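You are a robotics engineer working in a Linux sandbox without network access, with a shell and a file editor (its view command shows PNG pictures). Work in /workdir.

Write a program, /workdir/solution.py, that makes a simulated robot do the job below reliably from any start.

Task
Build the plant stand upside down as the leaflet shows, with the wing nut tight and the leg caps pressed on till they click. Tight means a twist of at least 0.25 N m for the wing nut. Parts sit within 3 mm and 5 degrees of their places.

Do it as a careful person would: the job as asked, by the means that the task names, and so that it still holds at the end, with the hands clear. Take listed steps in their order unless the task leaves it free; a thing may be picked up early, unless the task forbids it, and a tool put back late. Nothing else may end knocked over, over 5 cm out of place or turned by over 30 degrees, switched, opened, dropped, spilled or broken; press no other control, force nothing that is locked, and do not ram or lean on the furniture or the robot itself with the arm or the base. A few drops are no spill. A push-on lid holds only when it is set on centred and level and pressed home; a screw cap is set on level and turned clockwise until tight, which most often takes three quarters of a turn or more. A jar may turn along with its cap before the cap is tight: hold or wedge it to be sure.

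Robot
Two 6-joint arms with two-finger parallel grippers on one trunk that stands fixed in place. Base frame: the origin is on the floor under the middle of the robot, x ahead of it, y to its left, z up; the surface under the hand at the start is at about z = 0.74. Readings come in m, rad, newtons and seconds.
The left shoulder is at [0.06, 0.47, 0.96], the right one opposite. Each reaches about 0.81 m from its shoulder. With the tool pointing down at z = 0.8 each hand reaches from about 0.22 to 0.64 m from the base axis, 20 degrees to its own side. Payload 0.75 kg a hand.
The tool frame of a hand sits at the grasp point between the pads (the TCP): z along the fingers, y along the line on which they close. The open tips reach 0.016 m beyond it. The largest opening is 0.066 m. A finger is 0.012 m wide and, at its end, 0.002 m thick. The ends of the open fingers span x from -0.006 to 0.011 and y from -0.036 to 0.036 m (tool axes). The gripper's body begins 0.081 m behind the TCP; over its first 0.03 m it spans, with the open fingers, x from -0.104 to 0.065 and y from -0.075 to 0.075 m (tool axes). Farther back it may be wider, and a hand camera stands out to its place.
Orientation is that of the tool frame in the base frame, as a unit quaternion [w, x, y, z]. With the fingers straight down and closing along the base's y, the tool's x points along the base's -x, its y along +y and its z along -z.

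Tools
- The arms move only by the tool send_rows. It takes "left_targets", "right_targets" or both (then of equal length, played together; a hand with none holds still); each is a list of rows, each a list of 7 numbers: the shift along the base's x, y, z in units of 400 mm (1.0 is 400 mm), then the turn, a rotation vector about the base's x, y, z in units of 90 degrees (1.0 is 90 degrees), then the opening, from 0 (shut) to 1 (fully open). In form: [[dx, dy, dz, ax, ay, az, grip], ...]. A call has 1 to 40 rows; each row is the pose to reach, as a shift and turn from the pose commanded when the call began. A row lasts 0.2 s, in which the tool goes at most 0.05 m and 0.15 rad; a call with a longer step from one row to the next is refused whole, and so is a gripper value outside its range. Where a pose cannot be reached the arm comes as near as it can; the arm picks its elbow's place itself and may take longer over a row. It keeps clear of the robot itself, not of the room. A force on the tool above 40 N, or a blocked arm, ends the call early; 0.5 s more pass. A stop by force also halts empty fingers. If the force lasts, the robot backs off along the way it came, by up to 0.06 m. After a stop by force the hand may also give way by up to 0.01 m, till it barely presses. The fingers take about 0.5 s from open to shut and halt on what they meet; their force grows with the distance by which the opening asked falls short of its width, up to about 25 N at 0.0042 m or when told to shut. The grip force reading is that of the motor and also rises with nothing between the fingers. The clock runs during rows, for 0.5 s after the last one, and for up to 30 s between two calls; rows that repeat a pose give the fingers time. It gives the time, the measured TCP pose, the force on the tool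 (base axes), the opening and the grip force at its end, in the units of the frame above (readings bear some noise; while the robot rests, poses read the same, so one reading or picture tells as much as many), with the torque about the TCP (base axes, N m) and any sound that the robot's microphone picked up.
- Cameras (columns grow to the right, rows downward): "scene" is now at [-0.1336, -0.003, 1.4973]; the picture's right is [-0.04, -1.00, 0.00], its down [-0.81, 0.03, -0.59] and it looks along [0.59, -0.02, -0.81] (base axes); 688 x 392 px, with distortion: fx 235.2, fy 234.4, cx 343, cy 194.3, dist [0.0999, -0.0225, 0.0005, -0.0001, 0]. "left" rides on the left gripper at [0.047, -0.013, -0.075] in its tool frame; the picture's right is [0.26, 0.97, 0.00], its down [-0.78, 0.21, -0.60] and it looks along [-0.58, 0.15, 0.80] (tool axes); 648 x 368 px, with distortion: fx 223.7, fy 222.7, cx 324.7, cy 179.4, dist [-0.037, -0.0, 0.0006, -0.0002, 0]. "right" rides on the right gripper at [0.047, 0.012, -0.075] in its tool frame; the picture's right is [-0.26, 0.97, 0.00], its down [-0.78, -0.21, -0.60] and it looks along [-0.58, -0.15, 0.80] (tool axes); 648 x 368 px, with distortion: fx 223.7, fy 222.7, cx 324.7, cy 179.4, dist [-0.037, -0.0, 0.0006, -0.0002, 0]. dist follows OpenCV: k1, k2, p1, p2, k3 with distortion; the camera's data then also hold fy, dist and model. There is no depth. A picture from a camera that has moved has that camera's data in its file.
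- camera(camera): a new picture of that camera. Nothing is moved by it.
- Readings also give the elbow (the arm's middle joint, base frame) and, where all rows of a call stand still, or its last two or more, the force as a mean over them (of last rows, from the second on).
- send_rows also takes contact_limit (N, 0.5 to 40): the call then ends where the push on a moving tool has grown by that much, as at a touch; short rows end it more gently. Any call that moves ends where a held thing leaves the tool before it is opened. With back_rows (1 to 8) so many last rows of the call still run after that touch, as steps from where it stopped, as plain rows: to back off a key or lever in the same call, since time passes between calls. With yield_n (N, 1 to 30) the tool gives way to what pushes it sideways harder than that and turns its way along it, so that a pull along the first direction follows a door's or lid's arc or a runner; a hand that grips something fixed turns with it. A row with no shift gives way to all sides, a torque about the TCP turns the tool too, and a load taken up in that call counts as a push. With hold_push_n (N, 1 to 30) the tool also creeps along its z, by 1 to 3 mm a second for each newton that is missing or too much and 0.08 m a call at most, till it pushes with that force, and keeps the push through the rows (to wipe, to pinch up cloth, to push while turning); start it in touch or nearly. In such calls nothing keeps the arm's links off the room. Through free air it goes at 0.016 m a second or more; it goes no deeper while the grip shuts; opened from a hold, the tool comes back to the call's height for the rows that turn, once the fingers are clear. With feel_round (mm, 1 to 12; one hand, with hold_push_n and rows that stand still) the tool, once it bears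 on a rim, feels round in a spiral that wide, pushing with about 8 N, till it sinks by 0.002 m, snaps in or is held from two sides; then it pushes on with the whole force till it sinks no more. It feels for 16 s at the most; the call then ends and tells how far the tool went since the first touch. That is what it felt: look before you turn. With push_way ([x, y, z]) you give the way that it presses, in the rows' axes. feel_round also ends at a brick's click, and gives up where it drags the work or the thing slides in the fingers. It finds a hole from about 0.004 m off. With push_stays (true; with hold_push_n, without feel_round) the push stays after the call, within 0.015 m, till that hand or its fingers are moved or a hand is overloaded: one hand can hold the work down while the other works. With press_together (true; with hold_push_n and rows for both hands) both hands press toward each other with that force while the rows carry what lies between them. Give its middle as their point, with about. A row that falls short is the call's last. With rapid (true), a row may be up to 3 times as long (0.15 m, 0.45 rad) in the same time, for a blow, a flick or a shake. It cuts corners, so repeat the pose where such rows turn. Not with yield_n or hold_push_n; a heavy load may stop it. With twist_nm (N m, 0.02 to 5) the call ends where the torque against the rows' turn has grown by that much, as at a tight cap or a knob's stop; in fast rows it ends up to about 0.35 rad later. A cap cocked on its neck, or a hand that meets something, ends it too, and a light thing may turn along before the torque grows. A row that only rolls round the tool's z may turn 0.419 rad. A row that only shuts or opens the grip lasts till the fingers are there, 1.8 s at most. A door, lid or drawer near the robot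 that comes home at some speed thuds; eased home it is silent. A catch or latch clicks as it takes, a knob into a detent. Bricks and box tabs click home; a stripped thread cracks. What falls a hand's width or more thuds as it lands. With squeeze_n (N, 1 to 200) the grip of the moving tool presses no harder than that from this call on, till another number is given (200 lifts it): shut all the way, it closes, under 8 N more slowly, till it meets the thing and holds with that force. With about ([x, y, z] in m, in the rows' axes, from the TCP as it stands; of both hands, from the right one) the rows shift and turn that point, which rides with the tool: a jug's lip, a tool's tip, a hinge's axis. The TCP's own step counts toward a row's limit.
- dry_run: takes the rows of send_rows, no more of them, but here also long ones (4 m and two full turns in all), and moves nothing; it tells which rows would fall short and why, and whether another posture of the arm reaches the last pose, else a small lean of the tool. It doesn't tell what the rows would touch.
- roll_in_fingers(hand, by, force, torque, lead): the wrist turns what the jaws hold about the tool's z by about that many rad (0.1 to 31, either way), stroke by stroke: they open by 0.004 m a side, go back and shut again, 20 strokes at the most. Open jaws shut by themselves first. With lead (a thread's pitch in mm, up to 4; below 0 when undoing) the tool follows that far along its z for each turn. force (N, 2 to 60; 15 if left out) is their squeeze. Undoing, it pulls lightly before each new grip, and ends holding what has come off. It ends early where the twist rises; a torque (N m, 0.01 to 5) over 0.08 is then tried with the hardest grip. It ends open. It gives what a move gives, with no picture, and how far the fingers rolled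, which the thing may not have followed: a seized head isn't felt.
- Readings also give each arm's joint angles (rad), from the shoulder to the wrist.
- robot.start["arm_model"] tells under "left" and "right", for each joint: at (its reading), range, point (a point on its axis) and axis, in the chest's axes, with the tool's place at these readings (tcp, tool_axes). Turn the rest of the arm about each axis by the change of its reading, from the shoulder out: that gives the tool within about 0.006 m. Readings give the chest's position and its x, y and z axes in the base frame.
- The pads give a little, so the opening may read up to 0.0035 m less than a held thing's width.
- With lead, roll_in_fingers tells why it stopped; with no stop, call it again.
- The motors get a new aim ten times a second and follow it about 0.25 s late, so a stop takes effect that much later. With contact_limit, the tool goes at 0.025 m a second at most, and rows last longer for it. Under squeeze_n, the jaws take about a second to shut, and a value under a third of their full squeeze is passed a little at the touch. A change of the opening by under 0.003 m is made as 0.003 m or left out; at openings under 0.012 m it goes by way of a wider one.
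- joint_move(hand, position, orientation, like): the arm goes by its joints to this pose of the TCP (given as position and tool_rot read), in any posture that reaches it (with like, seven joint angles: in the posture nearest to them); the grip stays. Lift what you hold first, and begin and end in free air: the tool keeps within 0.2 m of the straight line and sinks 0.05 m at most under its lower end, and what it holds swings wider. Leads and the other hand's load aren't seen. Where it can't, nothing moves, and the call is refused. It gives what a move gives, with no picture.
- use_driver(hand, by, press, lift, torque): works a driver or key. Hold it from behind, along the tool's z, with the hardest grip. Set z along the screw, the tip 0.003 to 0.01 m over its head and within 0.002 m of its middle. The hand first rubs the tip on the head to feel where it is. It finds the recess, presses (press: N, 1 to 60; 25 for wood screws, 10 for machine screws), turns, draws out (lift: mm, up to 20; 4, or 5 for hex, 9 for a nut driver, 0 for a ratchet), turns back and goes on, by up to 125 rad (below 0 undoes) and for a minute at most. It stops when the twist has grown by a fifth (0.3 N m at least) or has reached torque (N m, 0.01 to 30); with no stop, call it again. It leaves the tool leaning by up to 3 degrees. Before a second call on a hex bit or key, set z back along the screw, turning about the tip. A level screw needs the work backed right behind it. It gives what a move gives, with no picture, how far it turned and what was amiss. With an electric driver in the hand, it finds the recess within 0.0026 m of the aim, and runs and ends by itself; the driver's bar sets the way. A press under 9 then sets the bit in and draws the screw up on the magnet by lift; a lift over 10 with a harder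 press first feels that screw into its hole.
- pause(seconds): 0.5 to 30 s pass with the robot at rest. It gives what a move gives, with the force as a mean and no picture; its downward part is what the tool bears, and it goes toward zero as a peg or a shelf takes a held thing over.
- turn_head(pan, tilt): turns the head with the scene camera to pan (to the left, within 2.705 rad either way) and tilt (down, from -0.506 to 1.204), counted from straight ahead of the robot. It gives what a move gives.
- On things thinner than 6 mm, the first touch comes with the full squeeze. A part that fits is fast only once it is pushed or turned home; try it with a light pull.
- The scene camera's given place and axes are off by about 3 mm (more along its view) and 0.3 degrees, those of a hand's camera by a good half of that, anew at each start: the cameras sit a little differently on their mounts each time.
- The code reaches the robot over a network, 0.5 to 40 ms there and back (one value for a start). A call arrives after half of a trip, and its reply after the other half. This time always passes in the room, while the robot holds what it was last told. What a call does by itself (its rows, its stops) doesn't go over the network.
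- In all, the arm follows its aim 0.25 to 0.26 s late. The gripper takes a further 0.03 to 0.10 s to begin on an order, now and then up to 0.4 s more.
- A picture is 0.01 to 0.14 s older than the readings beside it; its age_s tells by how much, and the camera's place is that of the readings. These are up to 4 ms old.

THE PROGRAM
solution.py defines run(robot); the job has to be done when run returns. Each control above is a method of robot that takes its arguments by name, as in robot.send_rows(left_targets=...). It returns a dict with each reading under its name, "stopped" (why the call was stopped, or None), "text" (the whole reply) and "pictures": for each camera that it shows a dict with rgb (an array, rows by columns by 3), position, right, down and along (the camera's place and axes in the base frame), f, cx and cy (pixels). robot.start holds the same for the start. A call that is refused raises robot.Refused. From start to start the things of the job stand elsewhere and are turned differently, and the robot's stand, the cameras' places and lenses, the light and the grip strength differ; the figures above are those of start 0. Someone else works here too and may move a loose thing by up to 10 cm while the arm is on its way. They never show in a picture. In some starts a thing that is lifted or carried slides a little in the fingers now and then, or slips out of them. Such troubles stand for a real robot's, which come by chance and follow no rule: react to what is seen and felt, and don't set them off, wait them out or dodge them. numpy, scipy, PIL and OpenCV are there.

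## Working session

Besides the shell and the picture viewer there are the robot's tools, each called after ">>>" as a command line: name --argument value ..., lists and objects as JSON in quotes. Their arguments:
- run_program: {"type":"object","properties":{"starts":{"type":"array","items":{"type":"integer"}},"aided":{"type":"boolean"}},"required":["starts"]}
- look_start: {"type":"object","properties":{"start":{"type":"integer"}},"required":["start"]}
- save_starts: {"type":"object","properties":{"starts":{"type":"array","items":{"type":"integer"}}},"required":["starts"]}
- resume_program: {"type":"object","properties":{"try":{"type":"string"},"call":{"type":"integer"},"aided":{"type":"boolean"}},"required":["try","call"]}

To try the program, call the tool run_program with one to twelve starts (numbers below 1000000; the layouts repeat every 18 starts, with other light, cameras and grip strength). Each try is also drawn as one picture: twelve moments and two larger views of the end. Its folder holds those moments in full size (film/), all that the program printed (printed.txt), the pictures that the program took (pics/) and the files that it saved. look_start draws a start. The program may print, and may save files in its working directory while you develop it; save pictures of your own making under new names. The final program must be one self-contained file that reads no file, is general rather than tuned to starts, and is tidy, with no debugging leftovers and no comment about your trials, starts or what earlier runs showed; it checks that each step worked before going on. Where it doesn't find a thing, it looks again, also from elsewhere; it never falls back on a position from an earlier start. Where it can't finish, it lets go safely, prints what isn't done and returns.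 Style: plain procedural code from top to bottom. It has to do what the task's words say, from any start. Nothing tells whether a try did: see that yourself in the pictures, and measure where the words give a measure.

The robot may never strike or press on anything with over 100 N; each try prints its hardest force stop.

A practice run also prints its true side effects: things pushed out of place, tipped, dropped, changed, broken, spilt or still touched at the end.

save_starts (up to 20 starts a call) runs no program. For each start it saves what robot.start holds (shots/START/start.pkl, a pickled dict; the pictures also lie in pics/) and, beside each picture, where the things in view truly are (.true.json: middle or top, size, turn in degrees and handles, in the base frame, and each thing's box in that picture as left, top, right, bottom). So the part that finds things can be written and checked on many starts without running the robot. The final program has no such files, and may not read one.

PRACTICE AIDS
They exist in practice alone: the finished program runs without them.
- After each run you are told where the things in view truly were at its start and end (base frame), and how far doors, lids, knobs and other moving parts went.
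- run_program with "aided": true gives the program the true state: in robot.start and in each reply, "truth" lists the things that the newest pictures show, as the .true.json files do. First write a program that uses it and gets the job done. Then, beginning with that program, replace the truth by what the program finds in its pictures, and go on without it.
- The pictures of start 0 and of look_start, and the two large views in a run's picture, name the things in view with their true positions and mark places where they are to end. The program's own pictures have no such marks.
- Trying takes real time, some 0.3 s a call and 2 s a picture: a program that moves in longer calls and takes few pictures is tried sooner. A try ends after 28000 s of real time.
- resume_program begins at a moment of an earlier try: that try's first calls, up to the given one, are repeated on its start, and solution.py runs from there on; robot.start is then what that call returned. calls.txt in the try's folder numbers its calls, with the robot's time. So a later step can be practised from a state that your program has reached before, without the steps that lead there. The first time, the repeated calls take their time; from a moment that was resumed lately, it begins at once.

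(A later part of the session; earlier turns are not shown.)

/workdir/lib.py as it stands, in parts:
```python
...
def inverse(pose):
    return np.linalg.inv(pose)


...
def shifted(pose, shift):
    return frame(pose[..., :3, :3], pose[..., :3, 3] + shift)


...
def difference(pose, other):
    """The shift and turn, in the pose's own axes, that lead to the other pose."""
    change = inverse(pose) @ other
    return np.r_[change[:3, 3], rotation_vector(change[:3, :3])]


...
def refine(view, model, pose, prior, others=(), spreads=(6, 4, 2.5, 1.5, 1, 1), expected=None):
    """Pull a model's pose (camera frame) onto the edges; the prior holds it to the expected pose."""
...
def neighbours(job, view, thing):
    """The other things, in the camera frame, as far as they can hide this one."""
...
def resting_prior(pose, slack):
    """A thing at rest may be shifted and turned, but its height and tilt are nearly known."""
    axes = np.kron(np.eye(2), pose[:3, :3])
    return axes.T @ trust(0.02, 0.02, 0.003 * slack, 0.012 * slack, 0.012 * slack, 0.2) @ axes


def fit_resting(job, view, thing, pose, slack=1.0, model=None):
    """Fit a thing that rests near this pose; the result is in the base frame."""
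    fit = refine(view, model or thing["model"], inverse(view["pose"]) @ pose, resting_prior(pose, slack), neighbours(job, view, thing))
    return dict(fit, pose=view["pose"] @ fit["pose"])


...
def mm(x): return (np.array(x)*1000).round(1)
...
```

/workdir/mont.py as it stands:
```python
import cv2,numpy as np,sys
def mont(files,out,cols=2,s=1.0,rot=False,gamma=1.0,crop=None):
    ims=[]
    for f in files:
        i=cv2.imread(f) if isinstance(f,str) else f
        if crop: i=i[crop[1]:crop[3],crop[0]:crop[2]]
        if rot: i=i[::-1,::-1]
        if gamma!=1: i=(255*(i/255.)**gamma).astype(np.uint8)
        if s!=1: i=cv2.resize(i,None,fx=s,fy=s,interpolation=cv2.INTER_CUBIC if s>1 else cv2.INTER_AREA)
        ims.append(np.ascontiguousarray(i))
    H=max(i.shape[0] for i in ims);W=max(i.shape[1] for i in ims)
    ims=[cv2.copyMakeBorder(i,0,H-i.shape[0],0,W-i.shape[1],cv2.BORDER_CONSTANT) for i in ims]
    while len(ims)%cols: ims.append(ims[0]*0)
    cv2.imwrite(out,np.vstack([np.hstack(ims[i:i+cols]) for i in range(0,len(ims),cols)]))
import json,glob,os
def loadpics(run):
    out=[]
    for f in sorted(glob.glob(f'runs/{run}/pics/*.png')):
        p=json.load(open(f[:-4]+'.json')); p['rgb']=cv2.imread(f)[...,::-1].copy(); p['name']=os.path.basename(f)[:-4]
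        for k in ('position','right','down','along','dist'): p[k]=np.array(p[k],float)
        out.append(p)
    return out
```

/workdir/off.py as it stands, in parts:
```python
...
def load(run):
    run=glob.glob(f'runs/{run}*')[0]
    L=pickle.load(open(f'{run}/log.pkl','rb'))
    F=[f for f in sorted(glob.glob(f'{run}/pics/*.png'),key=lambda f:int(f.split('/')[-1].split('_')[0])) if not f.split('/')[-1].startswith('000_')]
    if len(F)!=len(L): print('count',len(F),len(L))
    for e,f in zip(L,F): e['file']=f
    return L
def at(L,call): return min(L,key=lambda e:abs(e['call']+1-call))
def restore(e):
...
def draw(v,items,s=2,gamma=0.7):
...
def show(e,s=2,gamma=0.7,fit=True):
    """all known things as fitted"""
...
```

View /workdir/v/a.png

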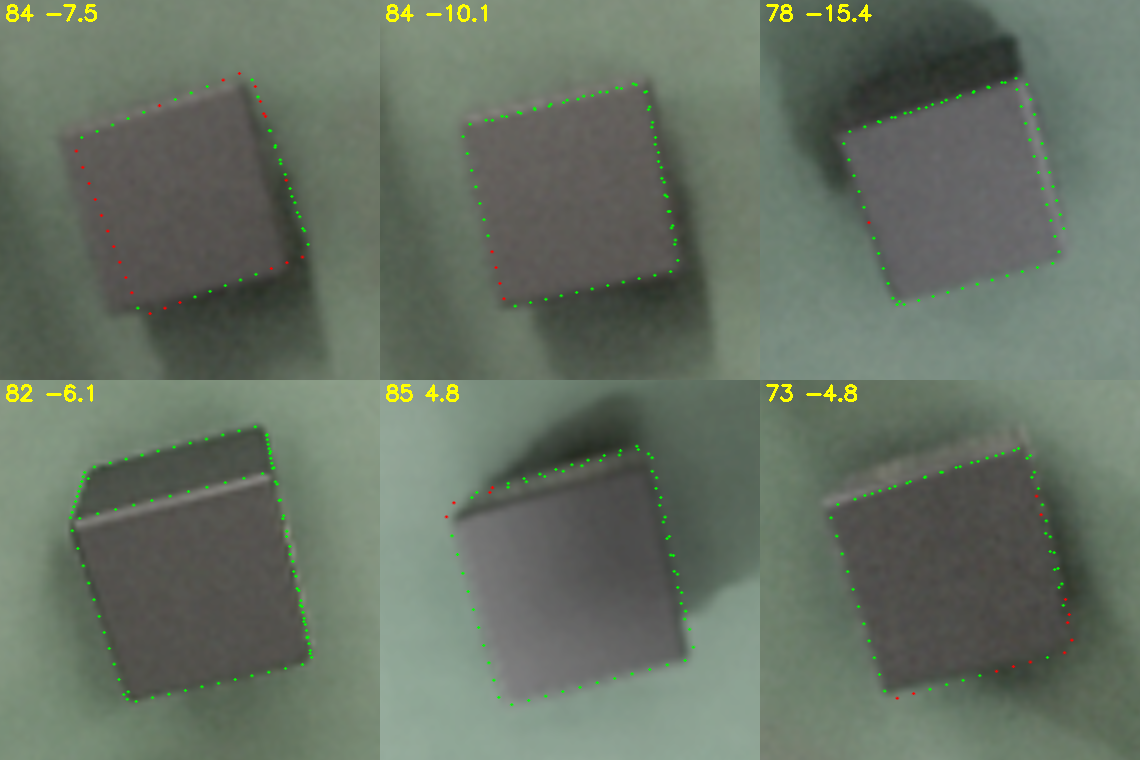

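```bash
cd /workdir && f(){ grep -v -E "calib|found|mount|^== " runs/021_start$1/notes.txt | cut -c1-150; }; echo "### 73"; f 73 | sed -n '14,44p'; echo "### 75"; f 75 | grep -n bring | head -3; f 75 | awk '/bring/{c++} c==2' | head -24; echo "### 79"; f 79 | awk '/bring/{c++} c>=1' | head -24
```

```text
### 73
 took right cap [ 0.545 -0.32   0.74 ] lean 0.15 op 0.022 [0.4 0.8 0.7] call 133
  hold cap 46 0.9 [ 0.7  0.9  0.1 47.8  0.4 -9.2]
 relocate right cap to [ 0.36  -0.054  0.76 ]
 took right cap [ 0.555 -0.404  0.74 ] lean 0.0 op 0.022 [-0.9 -0.5 -0.7] call 148
 relocate left cap to [0.316 0.232 0.74 ]
 took left cap [0.31  0.024 0.76 ] lean 0.0 op 0.022 [0.4 0.9 0.5] call 167
 relocate left cap to [0.456 0.4   0.74 ]
 took left cap [ 0.354 -0.05   0.76 ] lean 0.15 op 0.022 [ 0.2 -0.1  0.2] call 184
 took left leg [0.35 0.31 0.74] lean 0.15 op 0.0157 [-0.3  0.1 -0.4] call 202
 bring left leg cost 1.82 torque 8.5 r 0.548
  aligned 3 [-0.7  0.2 -1.1 -3.6 -0.2  3.1] call 222
  sink 0:14.3 3:14.1 6:12.5 0:12.6 3:12.7 6:12.0
  hold leg 126 0.99 [  3.    2.6   0.2  25.1 -30.3  -3.1]
  in [ -0.7   2.1  14.3  30.7 -23.1  -0.1]
  hold leg 127 0.95 [ -2.   -2.1  -0.1 -20.9  19.6   0.1]
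  aligned 2 [-0.2  0.2 -0.8 -6.9  3.3  0.8] call 239
  sink 0:12.4 0:12.0 3:5.1
  in [ 1.8 -0.5  4.7 -4.4 -4.5  6.4]
  aligned 3 [ 0.5 -0.3 -1.5  3.1 -3.7 -2.4] call 261
  sink 0:9.9 0:6.6
  in [ 1.1  0.4  6.  -5.  -6.1 -2.4]
  sink 0:4.2 0:2.6 0:1.1 0:1.3 3:1.1 6:1.0
 inspect leg 187 0.9 [ 0.8  0.5  1.5 15.7  7.   1.9] call 274
SETBACK the leg cannot be reached call 274
SETBACK the leg cannot be reached call 274
SETBACK the leg cannot be reached call 274
SETBACK the leg cannot be reached call 274
SETBACK the leg cannot be reached call 274
SETBACK the leg cannot be reached call 274
SETBACK the leg cannot be reached call 274
SETBACK the leg cannot be reached call 274
### 75
20: bring left leg cost 2.26 torque 9.0 r 0.569
31: bring left leg cost 0.74 torque 6.3 r 0.402
51: bring left leg cost 0.74 torque 6.3 r 0.401
 bring left leg cost 0.74 torque 6.3 r 0.402
  hold leg 148 0.9 [  0.2   0.3  -2.6 -12.8 -26.5  -5.4]
  aligned 2 [ 0.  -0.   0.7  0.7  0.1 -3.4] call 260
  sink 0:14.0 0:12.8 3:10.2 0:8.9 0:7.8 3:6.5
  in [-0.3  2.1  6.6 11.5  0.  -3.2]
  aligned 2 [ 0.2 -0.2 -0.3 -2.5  2.1  3.2] call 279
  sink 0:13.7 0:13.3 3:11.9 0:10.7 3:7.2
  in [-0.2  2.2  7.8 14.3  0.5 -0.1]
  aligned 1 [ 0.4  0.2  0.3  6.1 -2.4 -0. ] call 290
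  sink 0:13.8 0:13.4 3:13.3 6:12.6
  in [  2.4   0.4  12.8   3.7 -18.7   1.6]
  aligned 2 [-0.1 -0.2  0.4 -1.6 -0.4 -2.4] call 307
  sink 0:13.5 0:11.1 0:10.3 3:5.7
  in [-0.3  2.1  6.1 12.3  0.7 -2.9]
  aligned 2 [-0.1 -0.1 -0.   0.5  0.4 -2.3] call 325
  sink 0:14.6 0:13.3 0:11.7 0:10.9 3:9.4 0:9.1 3:6.3
  in [-0.3  2.1  7.  18.  -1.4 -2.9]
SETBACK the leg does not go on call 333
  hold leg 136 0.86 [-0.1 -0.4  2.3 10.2 26.2  4. ]
 took left leg [0.441 0.258 0.74 ] lean 0.0 op 0.0158 [-0.1  0.9 -0.7] call 346
### 79
 bring left leg cost 6.85 torque 9.2 r 0.612
  hold leg 135 0.96 [-7.   0.2 -1.7 -0.6 71.8  6.7]
  see top 18 1.0 [ 0.7  0.1  0.  -0.4  0.1 -5.4]
SETBACK the top is not where it was call 150
  hold leg 125 0.98 [ 10.1   0.4   0.6  -0.4 -87.3   2.4]
  see leg 91 0.59 [  9.   -2.7  -0.2 -27.4 -19.5  44.9]
SETBACK the leg is not where it was call 161
 relocate left leg to [0.573 0.003 0.74 ]
  see leg 85 0.63 [  4.1 -37.2  20.9 -31.9   3.8  28. ]
SETBACK the leg is not where it was call 167
SETBACK the leg is not to be seen call 218
SETBACK the leg is not to be seen call 270
SETBACK the leg is not to be seen call 329
SETBACK the leg is not to be seen call 377
SETBACK the leg is not to be seen call 425
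```

```bash
cd /workdir && f(){ grep -v -E "calib|mount|^== " runs/021_start$1/notes.txt | cut -c1-150; }; echo "### 73"; f 73 | grep -v found | sed -n '1,13p'; echo; f 73 | grep "found leg"; python - <<'E'
from off import *
L=load('021_start79'); L2=load('021_start75')
ims=[show(at(L,c),1,0.7) for c in (150,158,161)]+[show(at(L2,c),1,0.7) for c in (260,268,333)]
cv2.imwrite('v/a.png',np.vstack([np.hstack([a,b]) for a,b in zip(ims[:3],ims[3:])]))
E
```

```text
### 73
site [0.38 0.01] 3 0.56 now inf ['leg']
 relocate left leg to [0.349 0.31  0.74 ]
 took left leg [0.34  0.123 0.74 ] lean 0.0 op 0.0157 [-0.4 -0.1 -2.4] call 58
site [0.38 0.01] 3 0.56 now inf []
 took right top [ 0.47  -0.134  0.76 ] lean 0.01 op 0.0091 [-0.7  0.4  0.1] call 75
  slid 1 2.3 steps 5 lag [  9.1 -10.9   7.1   5.9  -2.   -5.1] [ 4.   0.5 -0.5]
  hold top 70 0.95 [  3.    3.4   1.3  -1.6   7.5 -33.9]
  slid 1 1.3 steps 7 lag [-1.9 -7.9 -6.7  1.4 -5.5  0.7] [-3.2 -4.8 -7.4]
  hold top 67 0.89 [-4.1 -4.3  4.6 -0.1 -4.3 62.9]
 drag right leg to [ 0.506 -0.254  0.74 ]
 took right leg [0.535 0.097 0.74 ] lean 0.9 op 0.0157 [ 0.2  0.  -0. ] call 102
  slid 1 1.0 steps 19 lag [-0.9 -0.9  1.8 -3.4  3.8 -4.2] [-2.6  0.6 -7.4]
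 relocate right cap to [0.317 0.019 0.76 ]

  found leg [0.344 0.122 0.74 ] -83 tilt 0.0 252 0.96
  found leg [ 0.372 -0.344  0.74 ] -109 tilt 0.0 255 0.89
  found leg [0.531 0.1   0.74 ] -41 tilt 0.0 239 0.82
  found leg [ 0.459 -0.551  0.74 ] -116 tilt 0.0 237 0.82
```

View /workdir/v/a.png

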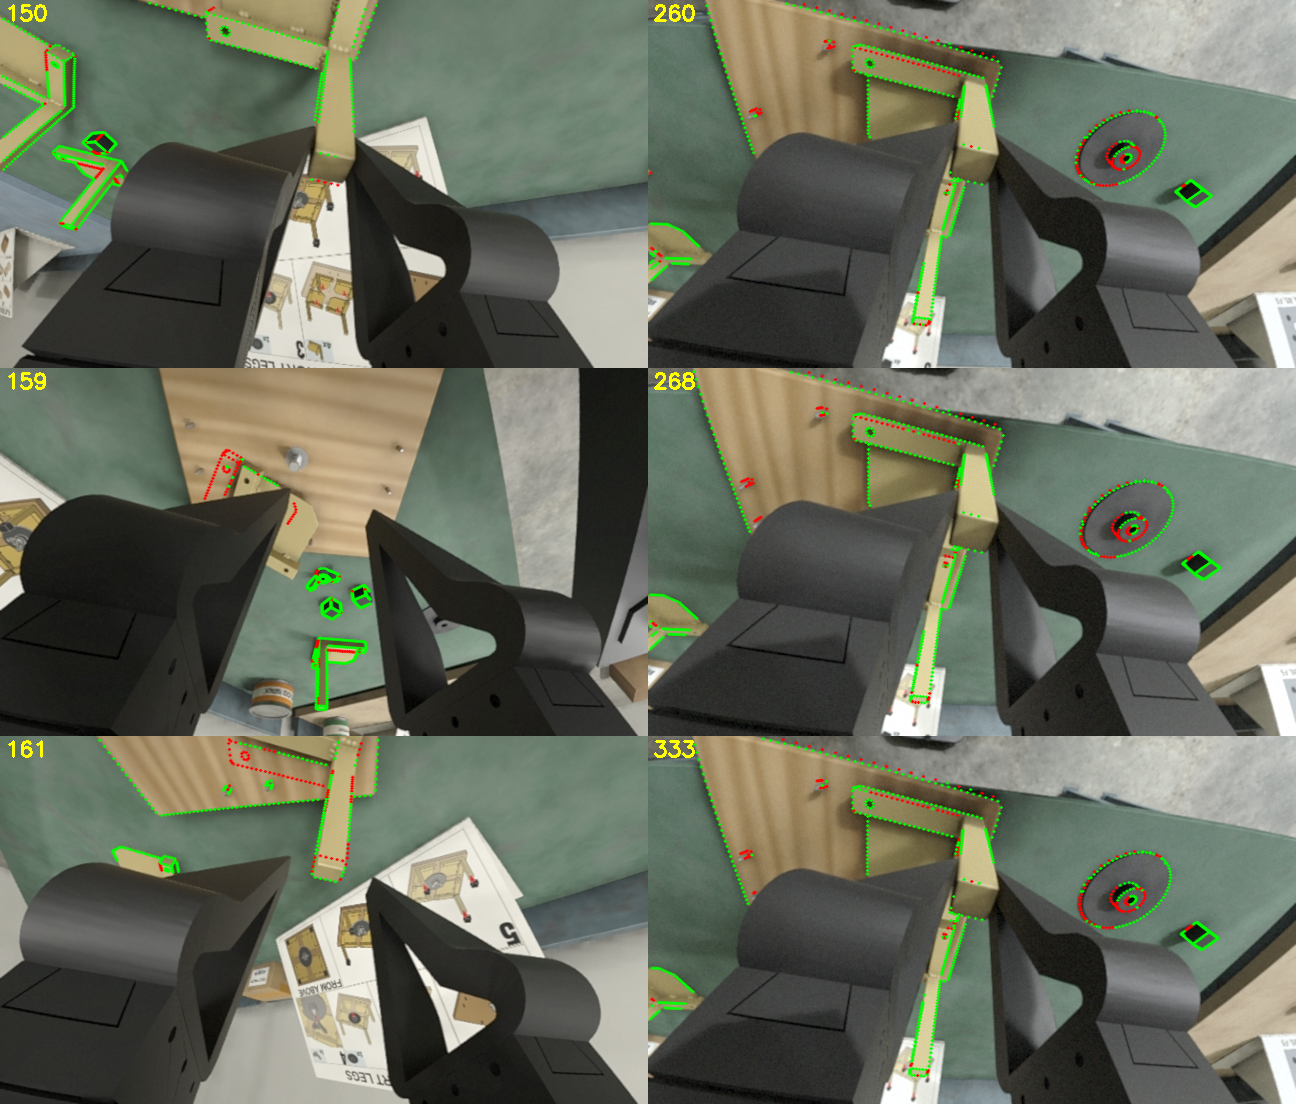

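```bash
cd /workdir && f(){ grep -v -E "calib|mount|^== " runs/021_start$1/notes.txt | cut -c1-170; }; echo "### 77"; f 77 | grep -E -B2 "SETBACK" | grep -v '^--' | awk '!s[$0]++' | head -24;  f 77 | awk '/bring left nut/{c++} c>=1' | head -22; echo "### 80";  f 80 | awk '/bring left nut/{c++} c>=1' | head -16; for s in 74 85 88; do echo "### $s"; f $s | grep -E -B1 SETBACK | grep -v '^--'; done
```

```text
### 77
  hold cap 41 0.54 [ -2.7  13.1  -4.6  47.5   3.6 -59.1]
TEXT stopped in row 4 (left hand): the force on the tool passed its limit at 55 N (the readings are from after the stop); the commanded pose is now the measured one
SETBACK the left arm was stopped: stopped in row 4 (left hand): the force on the tool passed its limit at 55 N (the readings are from after the stop); the commanded pose 
  hold cap 41 0.43 [ -0.7   6.2  -8.4 199.6   0.8 -24. ]
TEXT stopped in row 7 (left hand): the force on the tool passed its limit at 40 N (the readings are from after the stop); the commanded pose is now the measured one
SETBACK the left arm was stopped: stopped in row 7 (left hand): the force on the tool passed its limit at 40 N (the readings are from after the stop); the commanded pose 
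  see leg 54 0.23 [-1.9 17.9  3.6 -3.1 24.1  4.5]
  found leg [0.355 0.38  0.74 ] -93 tilt 0.0 164 0.99
SETBACK the leg is not where it was call 142
  sink 0:3.3 0:2.5 3:2.3 6:2.3
 inspect leg 241 0.95 [-0.5  0.   2.9  1.2 12.8 -6.6] call 166
SETBACK the leg is not right down call 166
  hold nut 76 0.58 [  0.1   0.1  -1.4   0.8 -49.1  -2.8]
  hold nut 79 0.6 [ 1.1 -0.3  3.3 -3.   0.3  3.8]
SETBACK the nut cannot be lined up with its place call 430
 took left nut [0.376 0.203 0.74 ] lean 0.02 op 0.0189 [-0.8 -1.2  0.7] call 449
 bring left nut cost 0.67 torque 5.5 r 0.541
SETBACK the nut cannot be lined up with its place call 493
  sink 0:67.8 0:62.7 0:59.9 0:55.4 0:52.9 0:53.1 3:53.0 6:52.9
  see nut 68 0.49 [ 19.4 -17.7  -4.6  -8.7  -1.6  25.3]
SETBACK the nut is not where it was call 508
SETBACK the nut is not to be seen call 554
 tip left nut to [0.319 0.319 0.745]
  see nut 66 0.46 [-18.9   7.7  -0.1 -11.3  62.  -24. ]
 bring left nut cost 0.67 torque 5.0 r 0.542
  hold nut 70 0.62 [   4.4    0.5   -3.    -6.  -300.   -42.9]
  hold nut 75 0.59 [   2.7    0.9   -4.3    3.9 -199.3  -49.6]
  hold nut 79 0.68 [ -4.    0.8  -8.3   6.9 -99.7 -43.7]
  hold nut 81 0.62 [-2.3  0.2 -2.7 -8.2 99.8  5.4]
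  hold nut 81 0.64 [-1.1  0.  -1.3 -3.5 50.7  4.8]
  hold nut 77 0.61 [-1.   0.3 -3.2 -1.   0.8 -4.8]
  hold nut 76 0.58 [  0.1   0.1  -1.4   0.8 -49.1  -2.8]
  hold nut 79 0.6 [ 1.1 -0.3  3.3 -3.   0.3  3.8]
SETBACK the nut cannot be lined up with its place call 430
  hold nut 71 0.56 [ -0.9   1.4  -4.8   4.6 -49.1  27.7]
 took left nut [0.376 0.203 0.74 ] lean 0.02 op 0.0189 [-0.8 -1.2  0.7] call 449
 bring left nut cost 0.67 torque 5.5 r 0.541
SETBACK the nut cannot be lined up with its place call 493
  sink 0:67.8 0:62.7 0:59.9 0:55.4 0:52.9 0:53.1 3:53.0 6:52.9
  see nut 68 0.49 [ 19.4 -17.7  -4.6  -8.7  -1.6  25.3]
SETBACK the nut is not where it was call 508
SETBACK the nut is not to be seen call 554
  found nut [0.179 0.334 0.769] 92 tilt 1.93 95 0.75
 tip left nut to [0.319 0.319 0.745]
  see nut 66 0.46 [-18.9   7.7  -0.1 -11.3  62.  -24. ]
SETBACK the nut is not where it was call 587
### 80
 bring left nut cost 0.57 torque 5.7 r 0.568
  aligned 2 [-0.6 -0.3  1.4 -3.2  1.7 -0. ] call 349
  sink 0:12.0 0:11.2 3:11.1
  hold nut 82 0.85 [ -0.7   0.   -1.3   0.9  -0.3 106.3]
  in [-1.4 -1.4  9.9 -1.   4.5 -0. ]
  aligned 1 [ 0.  -0.2  0.1 -0.6  1.1  0. ] call 359
  sink 0:12.0 0:12.1 3:12.0
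  hold nut 69 0.62 [   6.2    1.3   -7.6  -49.1 -244.4  183.9]
  in [   5.3   -0.8    4.4  -72.6 -230.     0. ]
  hold nut 63 0.57 [ -3.4   1.4   4.1  70.9 237.8  12.9]
  hold nut 62 0.59 [ -0.   -0.5   1.1 -16.4 -47.5  -6.7]
  hold nut 60 0.71 [ -1.9  -0.8  -0.2  57.8 188.2  92.8]
  hold nut 71 0.81 [-0.2  0.1 -2.7  2.5 -0.7 -6.8]
SETBACK the nut has slipped call 389
  below 77 0.74 [ 0.6  0.  -3.6 22.6 -3.9 -0.8]
SETBACK the nut is not to be seen call 440
### 74
 bring right leg cost 3.5 torque 9.6 r 0.628
SETBACK the leg cannot be lined up with its place call 324
  see top 205 0.65 [ 0.3 -1.1  2.   3.3 -0.9 13.4]
SETBACK the top is not where it was call 491
TEXT stopped in row 22 (left hand): the held thing left the tool; the commanded pose is now the measured one
SETBACK the left arm was stopped: stopped in row 22 (left hand): the held thing left the tool; the commanded pose is now the measured one call 493
  see top 316 0.65 [-0.2 -1.8  2.4 13.4 -6.9 17. ]
SETBACK the top is not where it was call 543
  see top 206 0.65 [-0.1 -1.1  2.2  3.5  0.9 11.5]
SETBACK the top is not where it was call 561
short [ 0.0301  0.056   0.0273  0.0265  0.0198 -0.0103]
SETBACK the left arm fell short of its goal call 563
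  see top 212 0.57 [ 0.5  0.7  2.1  6.8 -4.6  1.9]
SETBACK the top is not where it was call 619
  hold nut 41 0.42 [ -1.6   0.4  -3.   39.7 297.1 113.5]
SETBACK the nut does not sit well in the fingers call 696
### 85
  found leg [ 0.494 -0.384  0.74 ] 8 tilt 0.0 214 0.9
SETBACK the leg is not where it was call 225
  hold nut 50 0.46 [ -1.1  -0.1  -1.9  10.1  97.8 156. ]
SETBACK the nut does not sit well in the fingers call 339
### 88
  found leg [0.65  0.423 0.74 ] -91 tilt 0.0 177 0.98
SETBACK the leg is not where it was call 169
```

```bash
cd /workdir && grep -v -E "calib|mount|^== |found" runs/021_start77/notes.txt | cut -c1-120 | sed -n 4,18p; python - <<'E'
from off import *
A=load('021_start77'); B=load('021_start80'); C=load('021_start74'); D=load('021_start85')
n=[e['call']+1 for e in A if e['arm'] and e['arm']['load'] and e['arm']['load']['kind']=='nut']; print(n[:12])
ims=[show(e,2,0.7)[130:500,430:862] for e in (at(A,n[0]),at(A,n[1]),at(A,430),at(B,349),at(B,365),at(B,389),at(C,543),at(C,696),at(D,339))]
cv2.imwrite('v/a.png',np.vstack([np.hstack(ims[i:i+3]) for i in (0,3,6)]))
E
```

```text
 relocate right cap to [0.302 0.037 0.76 ]
 took right cap [ 0.336 -0.263  0.74 ] lean 0.15 op 0.0219 [ 0.3  0.8 -0.5] call 68
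  hold cap 38 0.83 [  0.6   2.2   5.    4.5   0.5 -15.3]
 relocate right cap to [ 0.344 -0.037  0.76 ]
 took right cap [ 0.378 -0.304  0.74 ] lean 0.0 op 0.0221 [-0.2  0.1  0.6] call 85
 relocate left cap to [0.428 0.344 0.74 ]
 took left cap [0.297 0.038 0.76 ] lean 0.0 op 0.0221 [ 0.   0.1 -0.9] call 102
 relocate left cap to [0.372 0.372 0.74 ]
 took left cap [ 0.337 -0.037  0.76 ] lean 0.01 op 0.0221 [-0.5  0.5 -0.5] call 117
  hold cap 41 0.54 [ -2.7  13.1  -4.6  47.5   3.6 -59.1]
TEXT stopped in row 4 (left hand): the force on the tool passed its limit at 55 N (the readings are from after the stop)
SETBACK the left arm was stopped: stopped in row 4 (left hand): the force on the tool passed its limit at 55 N (the read
  hold cap 41 0.43 [ -0.7   6.2  -8.4 199.6   0.8 -24. ]
TEXT stopped in row 7 (left hand): the force on the tool passed its limit at 40 N (the readings are from after the stop)
SETBACK the left arm was stopped: stopped in row 7 (left hand): the force on the tool passed its limit at 40 N (the read
[377, 379, 384, 393, 402, 411, 416, 421, 426, 433, 451, 454]
```

View /workdir/v/a.png

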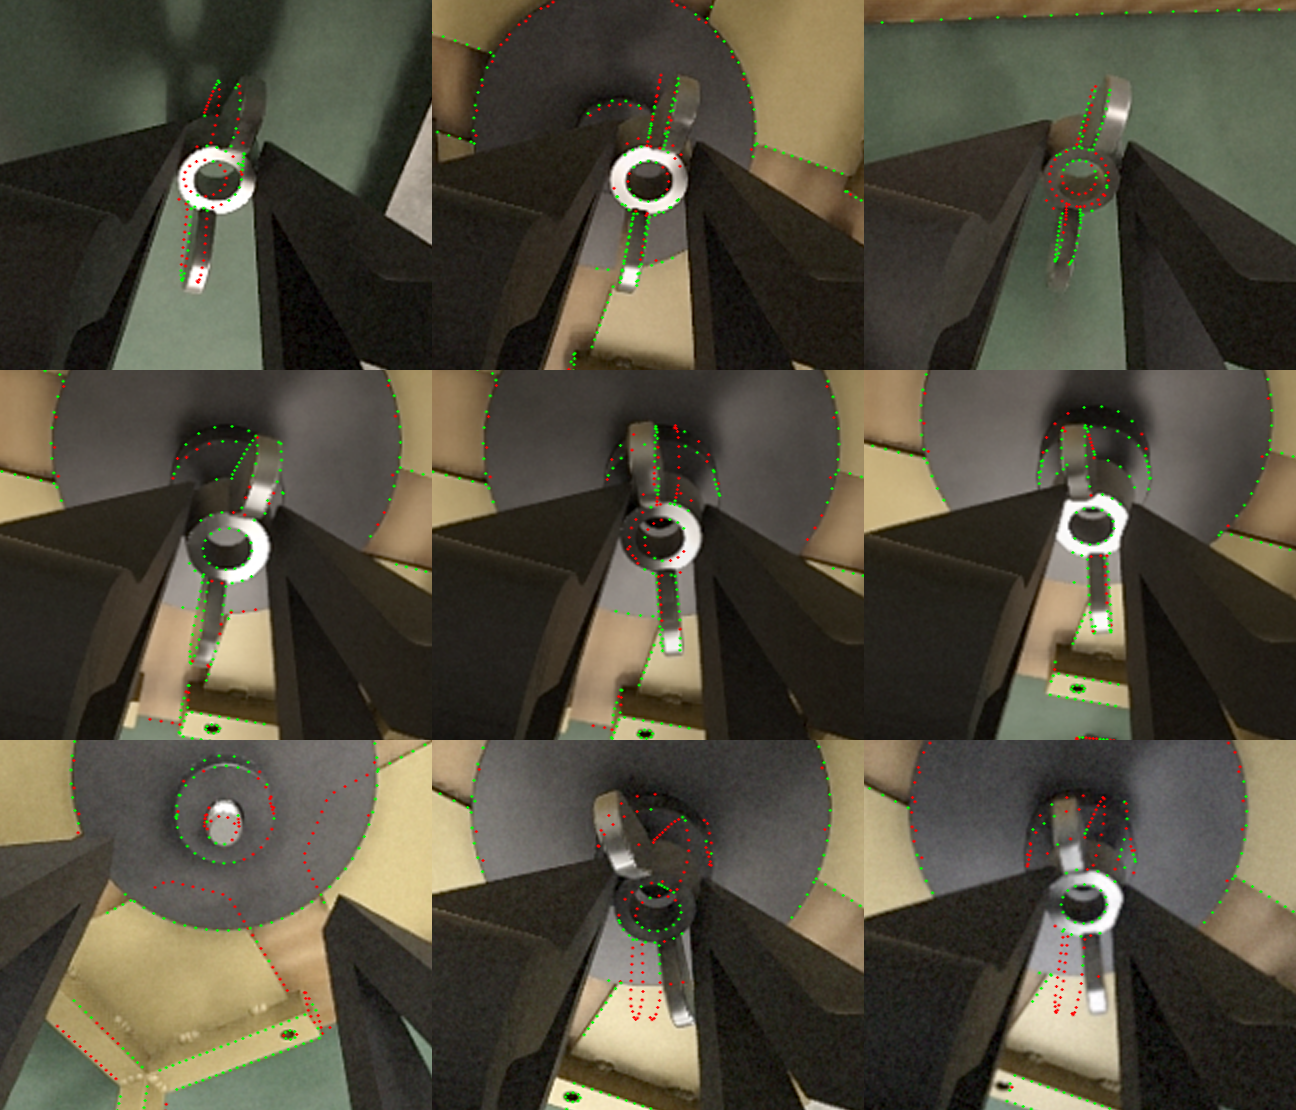

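```bash
cd /workdir && grep -v -E "calib|mount" runs/021_start74/notes.txt | cut -c1-110 | awk '/bring left disc/{c++} c>=1' | head -16; python - <<'E'
from off import *
A=load('021_start77'); C=load('021_start74')
n=[e['call']+1 for e in A if 112<e['call']<140]; print(n)
ims=[show(at(A,c),1,0.7) for c in n[1:5]]+[show(at(C,c),1,0.7) for c in (491,543)]
cv2.imwrite('v/a.png',np.vstack([np.hstack(ims[i:i+2]) for i in (0,2,4)]))
E
```

```text
 bring left disc cost 0.4 torque 6.0 r 0.572
  see top 205 0.65 [ 0.3 -1.1  2.   3.3 -0.9 13.4]
SETBACK the top is not where it was call 491
== fit_disc call 491 t 27
TEXT stopped in row 22 (left hand): the held thing left the tool; the commanded pose is now the measured one
SETBACK the left arm was stopped: stopped in row 22 (left hand): the held thing left the tool; the commanded p
== fit_disc call 493 t 27
  below 29 0.18 [ -1.7   1.7 -29.7  54.  116.4 257.5]
  found top [0.435 0.034 0.76 ] 4 tilt 0.0 445 0.77
  found disc [0.417 0.076 0.776] -4 tilt 0.28 133 0.88
 took left disc [0.416 0.075 0.778] lean 0.29 op 0.0291 [ 0.5 -1.  -0.3] call 506
 bring left disc cost 0.39 torque 6.1 r 0.578
  aligned 2 [-0.2 -0.2  1.2 -4.3 -6.   0. ] call 520
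  sink 0:32.6 3:28.3 0:24.5 0:21.9 0:21.1 3:14.5
  in [  0.8  -0.9  15.9 -11.6  14.6   0. ]
  sink 0:13.4 0:12.3 3:8.9 0:7.4 0:3.6 0:3.6 3:4.9 6:3.2 0:2.0 0:1.9 3:3.2 6:2.0
[114, 119, 121, 126]Traceback (most recent call last):
  File "<stdin>", line 5, in <module>
    return _nx.concatenate(arrs, 0, dtype=dtype, casting=casting)
           ~~~~~~~~~~~~~~~^^^^^^^^^^^^^^^^^^^^^^^^^^^^^^^^^^^^^^^
ValueError: all the input array dimensions except for the concatenation axis must match exactly, but along dimension 1, the array at index 0 has size 1296 and the array at index 2 has size 648
```

View /workdir/v/a.png

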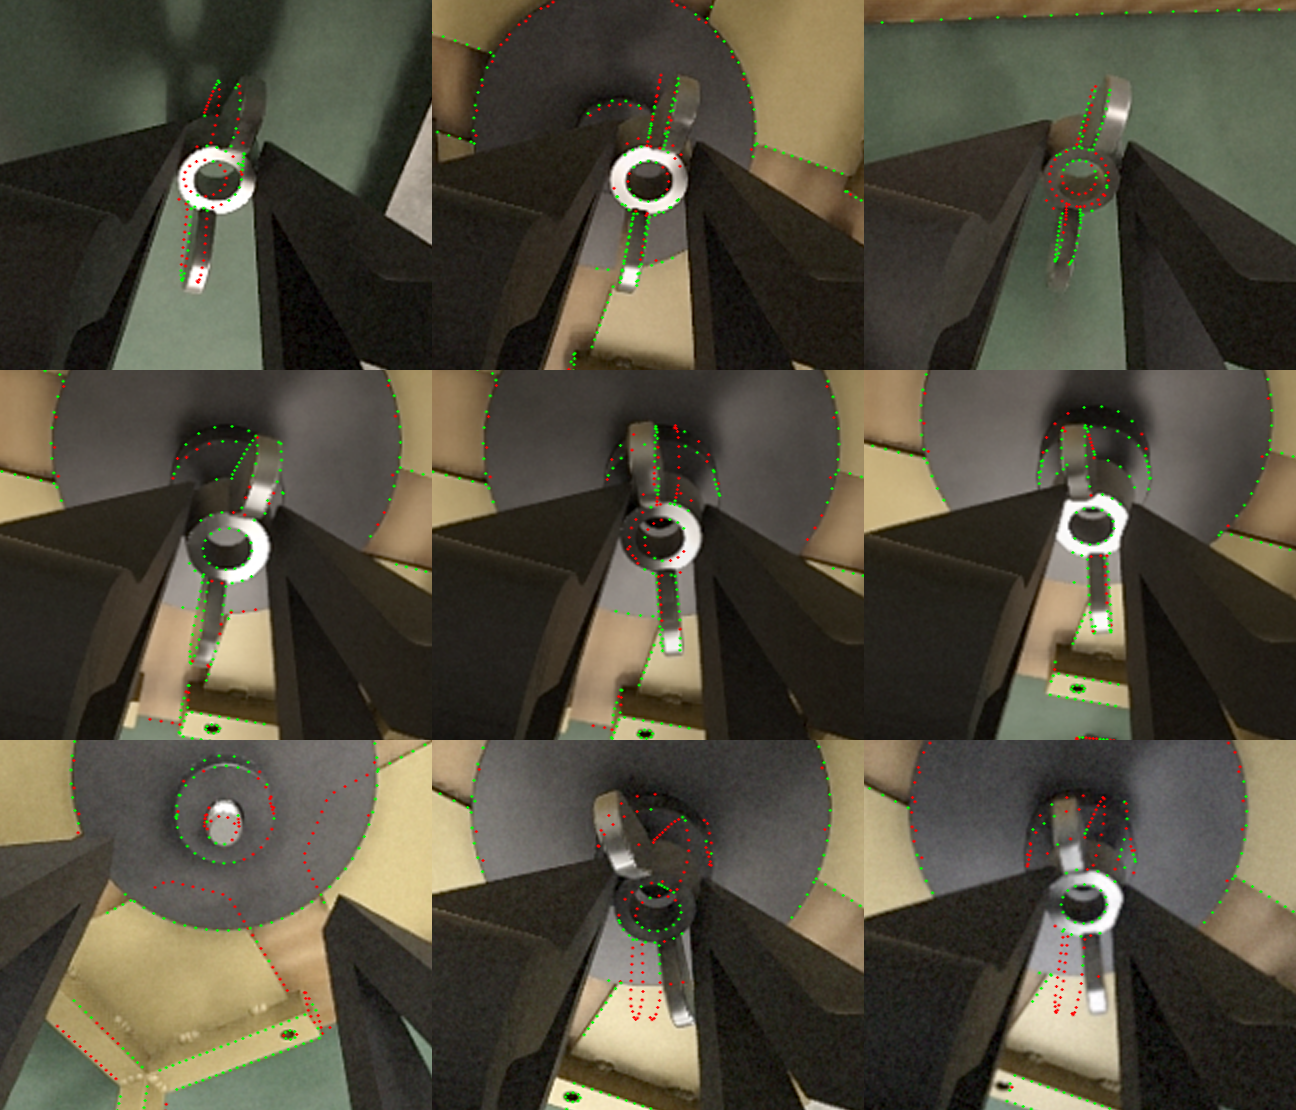

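```bash
cd /workdir && python - <<'E'
from off import *
A=load('021_start77'); C=load('021_start74')
ims=[show(at(A,c),1,0.7) for c in (114,119,121,126)]+[show(at(C,c),1,0.7) for c in (491,543)]
cv2.imwrite('v/b.png',np.vstack([np.hstack(ims[i:i+2]) for i in (0,2,4)]))
E
```

```text
(no output)
```

View /workdir/v/b.png

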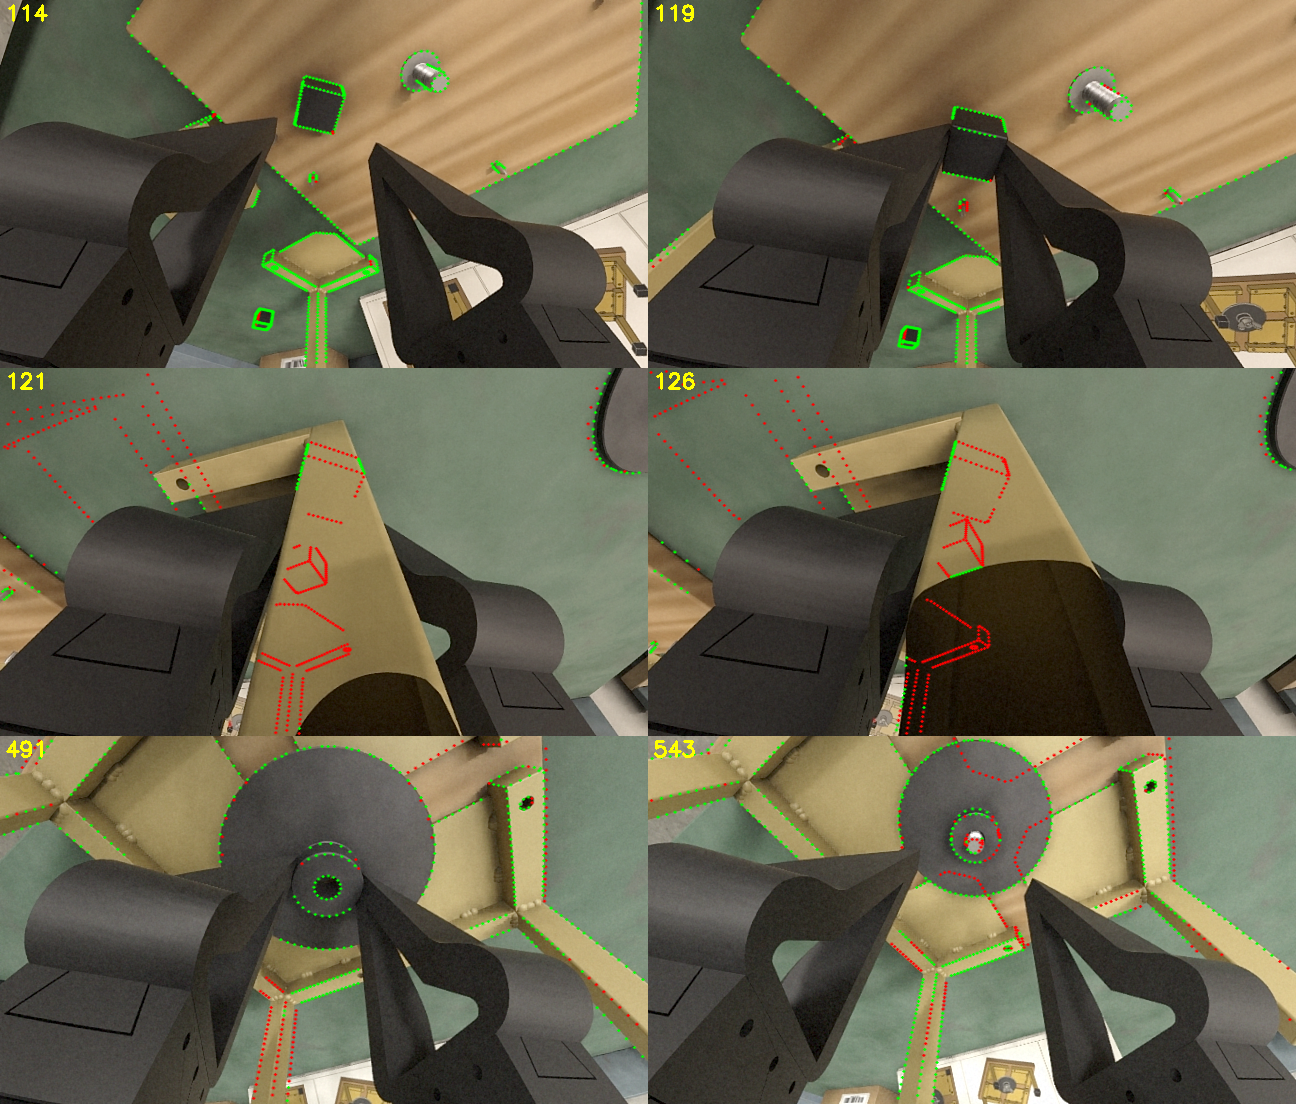

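```bash
cd /workdir && cat > t21.py <<'E'
from off import *
import time
def multi(job,v,t,pose):
    fits=[fit_resting(job,v,t,pose)]
    for d in np.vstack([np.eye(3),-np.eye(3)])*0.003:
        f=refine(v,t['model'],inverse(v['pose'])@shifted(fits[0]['pose'],d),resting_prior(pose,1),neighbours(job,v,t),spreads=(2.5,1.5,1,1),expected=inverse(v['pose'])@pose); fits.append(dict(f,pose=v['pose']@f['pose']))
    return fits
for s,calls in ((75,(260,268,333)),(73,(239,247)),(74,(491,))):
    L=load(f'021_start{s}')
    for c in calls:
        job,a,v=restore(at(L,c)); t=job['top']; t0=time.time(); F=multi(job,v,t,t['pose'])
        b=max(F,key=merit); print(s,c,'%.2fs'%(time.time()-t0),F[0]['count'],round(F[0]['share'],2),'->',b['count'],round(b['share'],2),mm(difference(F[0]['pose'],b['pose'])))
L=load('021_start75'); job,a,v=restore(at(L,268)); t=job['top']; F=multi(job,v,t,t['pose']); b=max(F,key=merit)
cv2.imwrite('v/a.png',np.vstack([draw(v,[(t['model'],inverse(v['pose'])@f['pose'],neighbours(job,v,t))],3,0.8)[:430,100:1200] for f in (F[0],b)]))
E
python t21.py; grep -n -A16 "def top_model" src/p2_models.py
```

```text
75 260 0.23s 187 0.79 -> 197 0.82 [ 2.4 -0.  -0.6 -5.2  1.9 -2.4]
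75 268 0.15s 194 0.78 -> 200 0.79 [ 2.7 -0.  -0.7 -5.5  2.  -1.6]
75 333 0.13s 210 0.81 -> 211 0.82 [-0.  -0.  -0.  -0.1  0.2 -0.1]
73 239 0.09s 116 0.78 -> 118 0.81 [-0.2 -2.  -1.5 -4.3 13.8 -1.8]
73 247 0.09s 110 0.75 -> 129 0.87 [-0.4  0.1 -0.3 -5.3  3.4 -1. ]
74 491 0.17s 205 0.65 -> 241 0.77 [ -1.    0.6   0.7  -9.6  -0.4 -10.7]
75:def top_model():
76-    """Origin in the middle of the upper face."""
77-    slab = centred_box(TOP_HALF, TOP_HALF, -TOP_THICK, 0)
78-    edges = block_edges(TOP_HALF, -TOP_THICK, 0, 0.005, 0.002, 0.01)
79-    edges += [rod_outline(0, 0, 0.002, 0.026, 0.0049, 0.003), round_edge(0, 0, 0.0003, 0.011, 20),
80-              round_edge(0, 0, STUD_HEIGHT, 0.004, 10)]
81-    boxes = [slab, centred_box(0.005, 0.005, 0, STUD_HEIGHT)]
82-    for turn in about(2, np.arange(4) * np.pi / 2):
83-        for side in (-0.021, 0.021):
84-            x, y, _ = turn @ (POST_AT, side, 0)
85-            edges += [rod_outline(x, y, 0.001, 0.009, 0.0024, 0.002), round_edge(x, y, 0, 0.0024, 4)]
86-            boxes.append((x - 0.003, x + 0.003, y - 0.003, y + 0.003, 0, PIN_HEIGHT))
87-    return make_model(edges, [box_solid(slab), round_solid(0.0049, 0, STUD_HEIGHT)], boxes, np.pi / 2)
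88-
89-
90-def leg_model():
91-    """Origin under the middle of the post, rails along x and y."""
```

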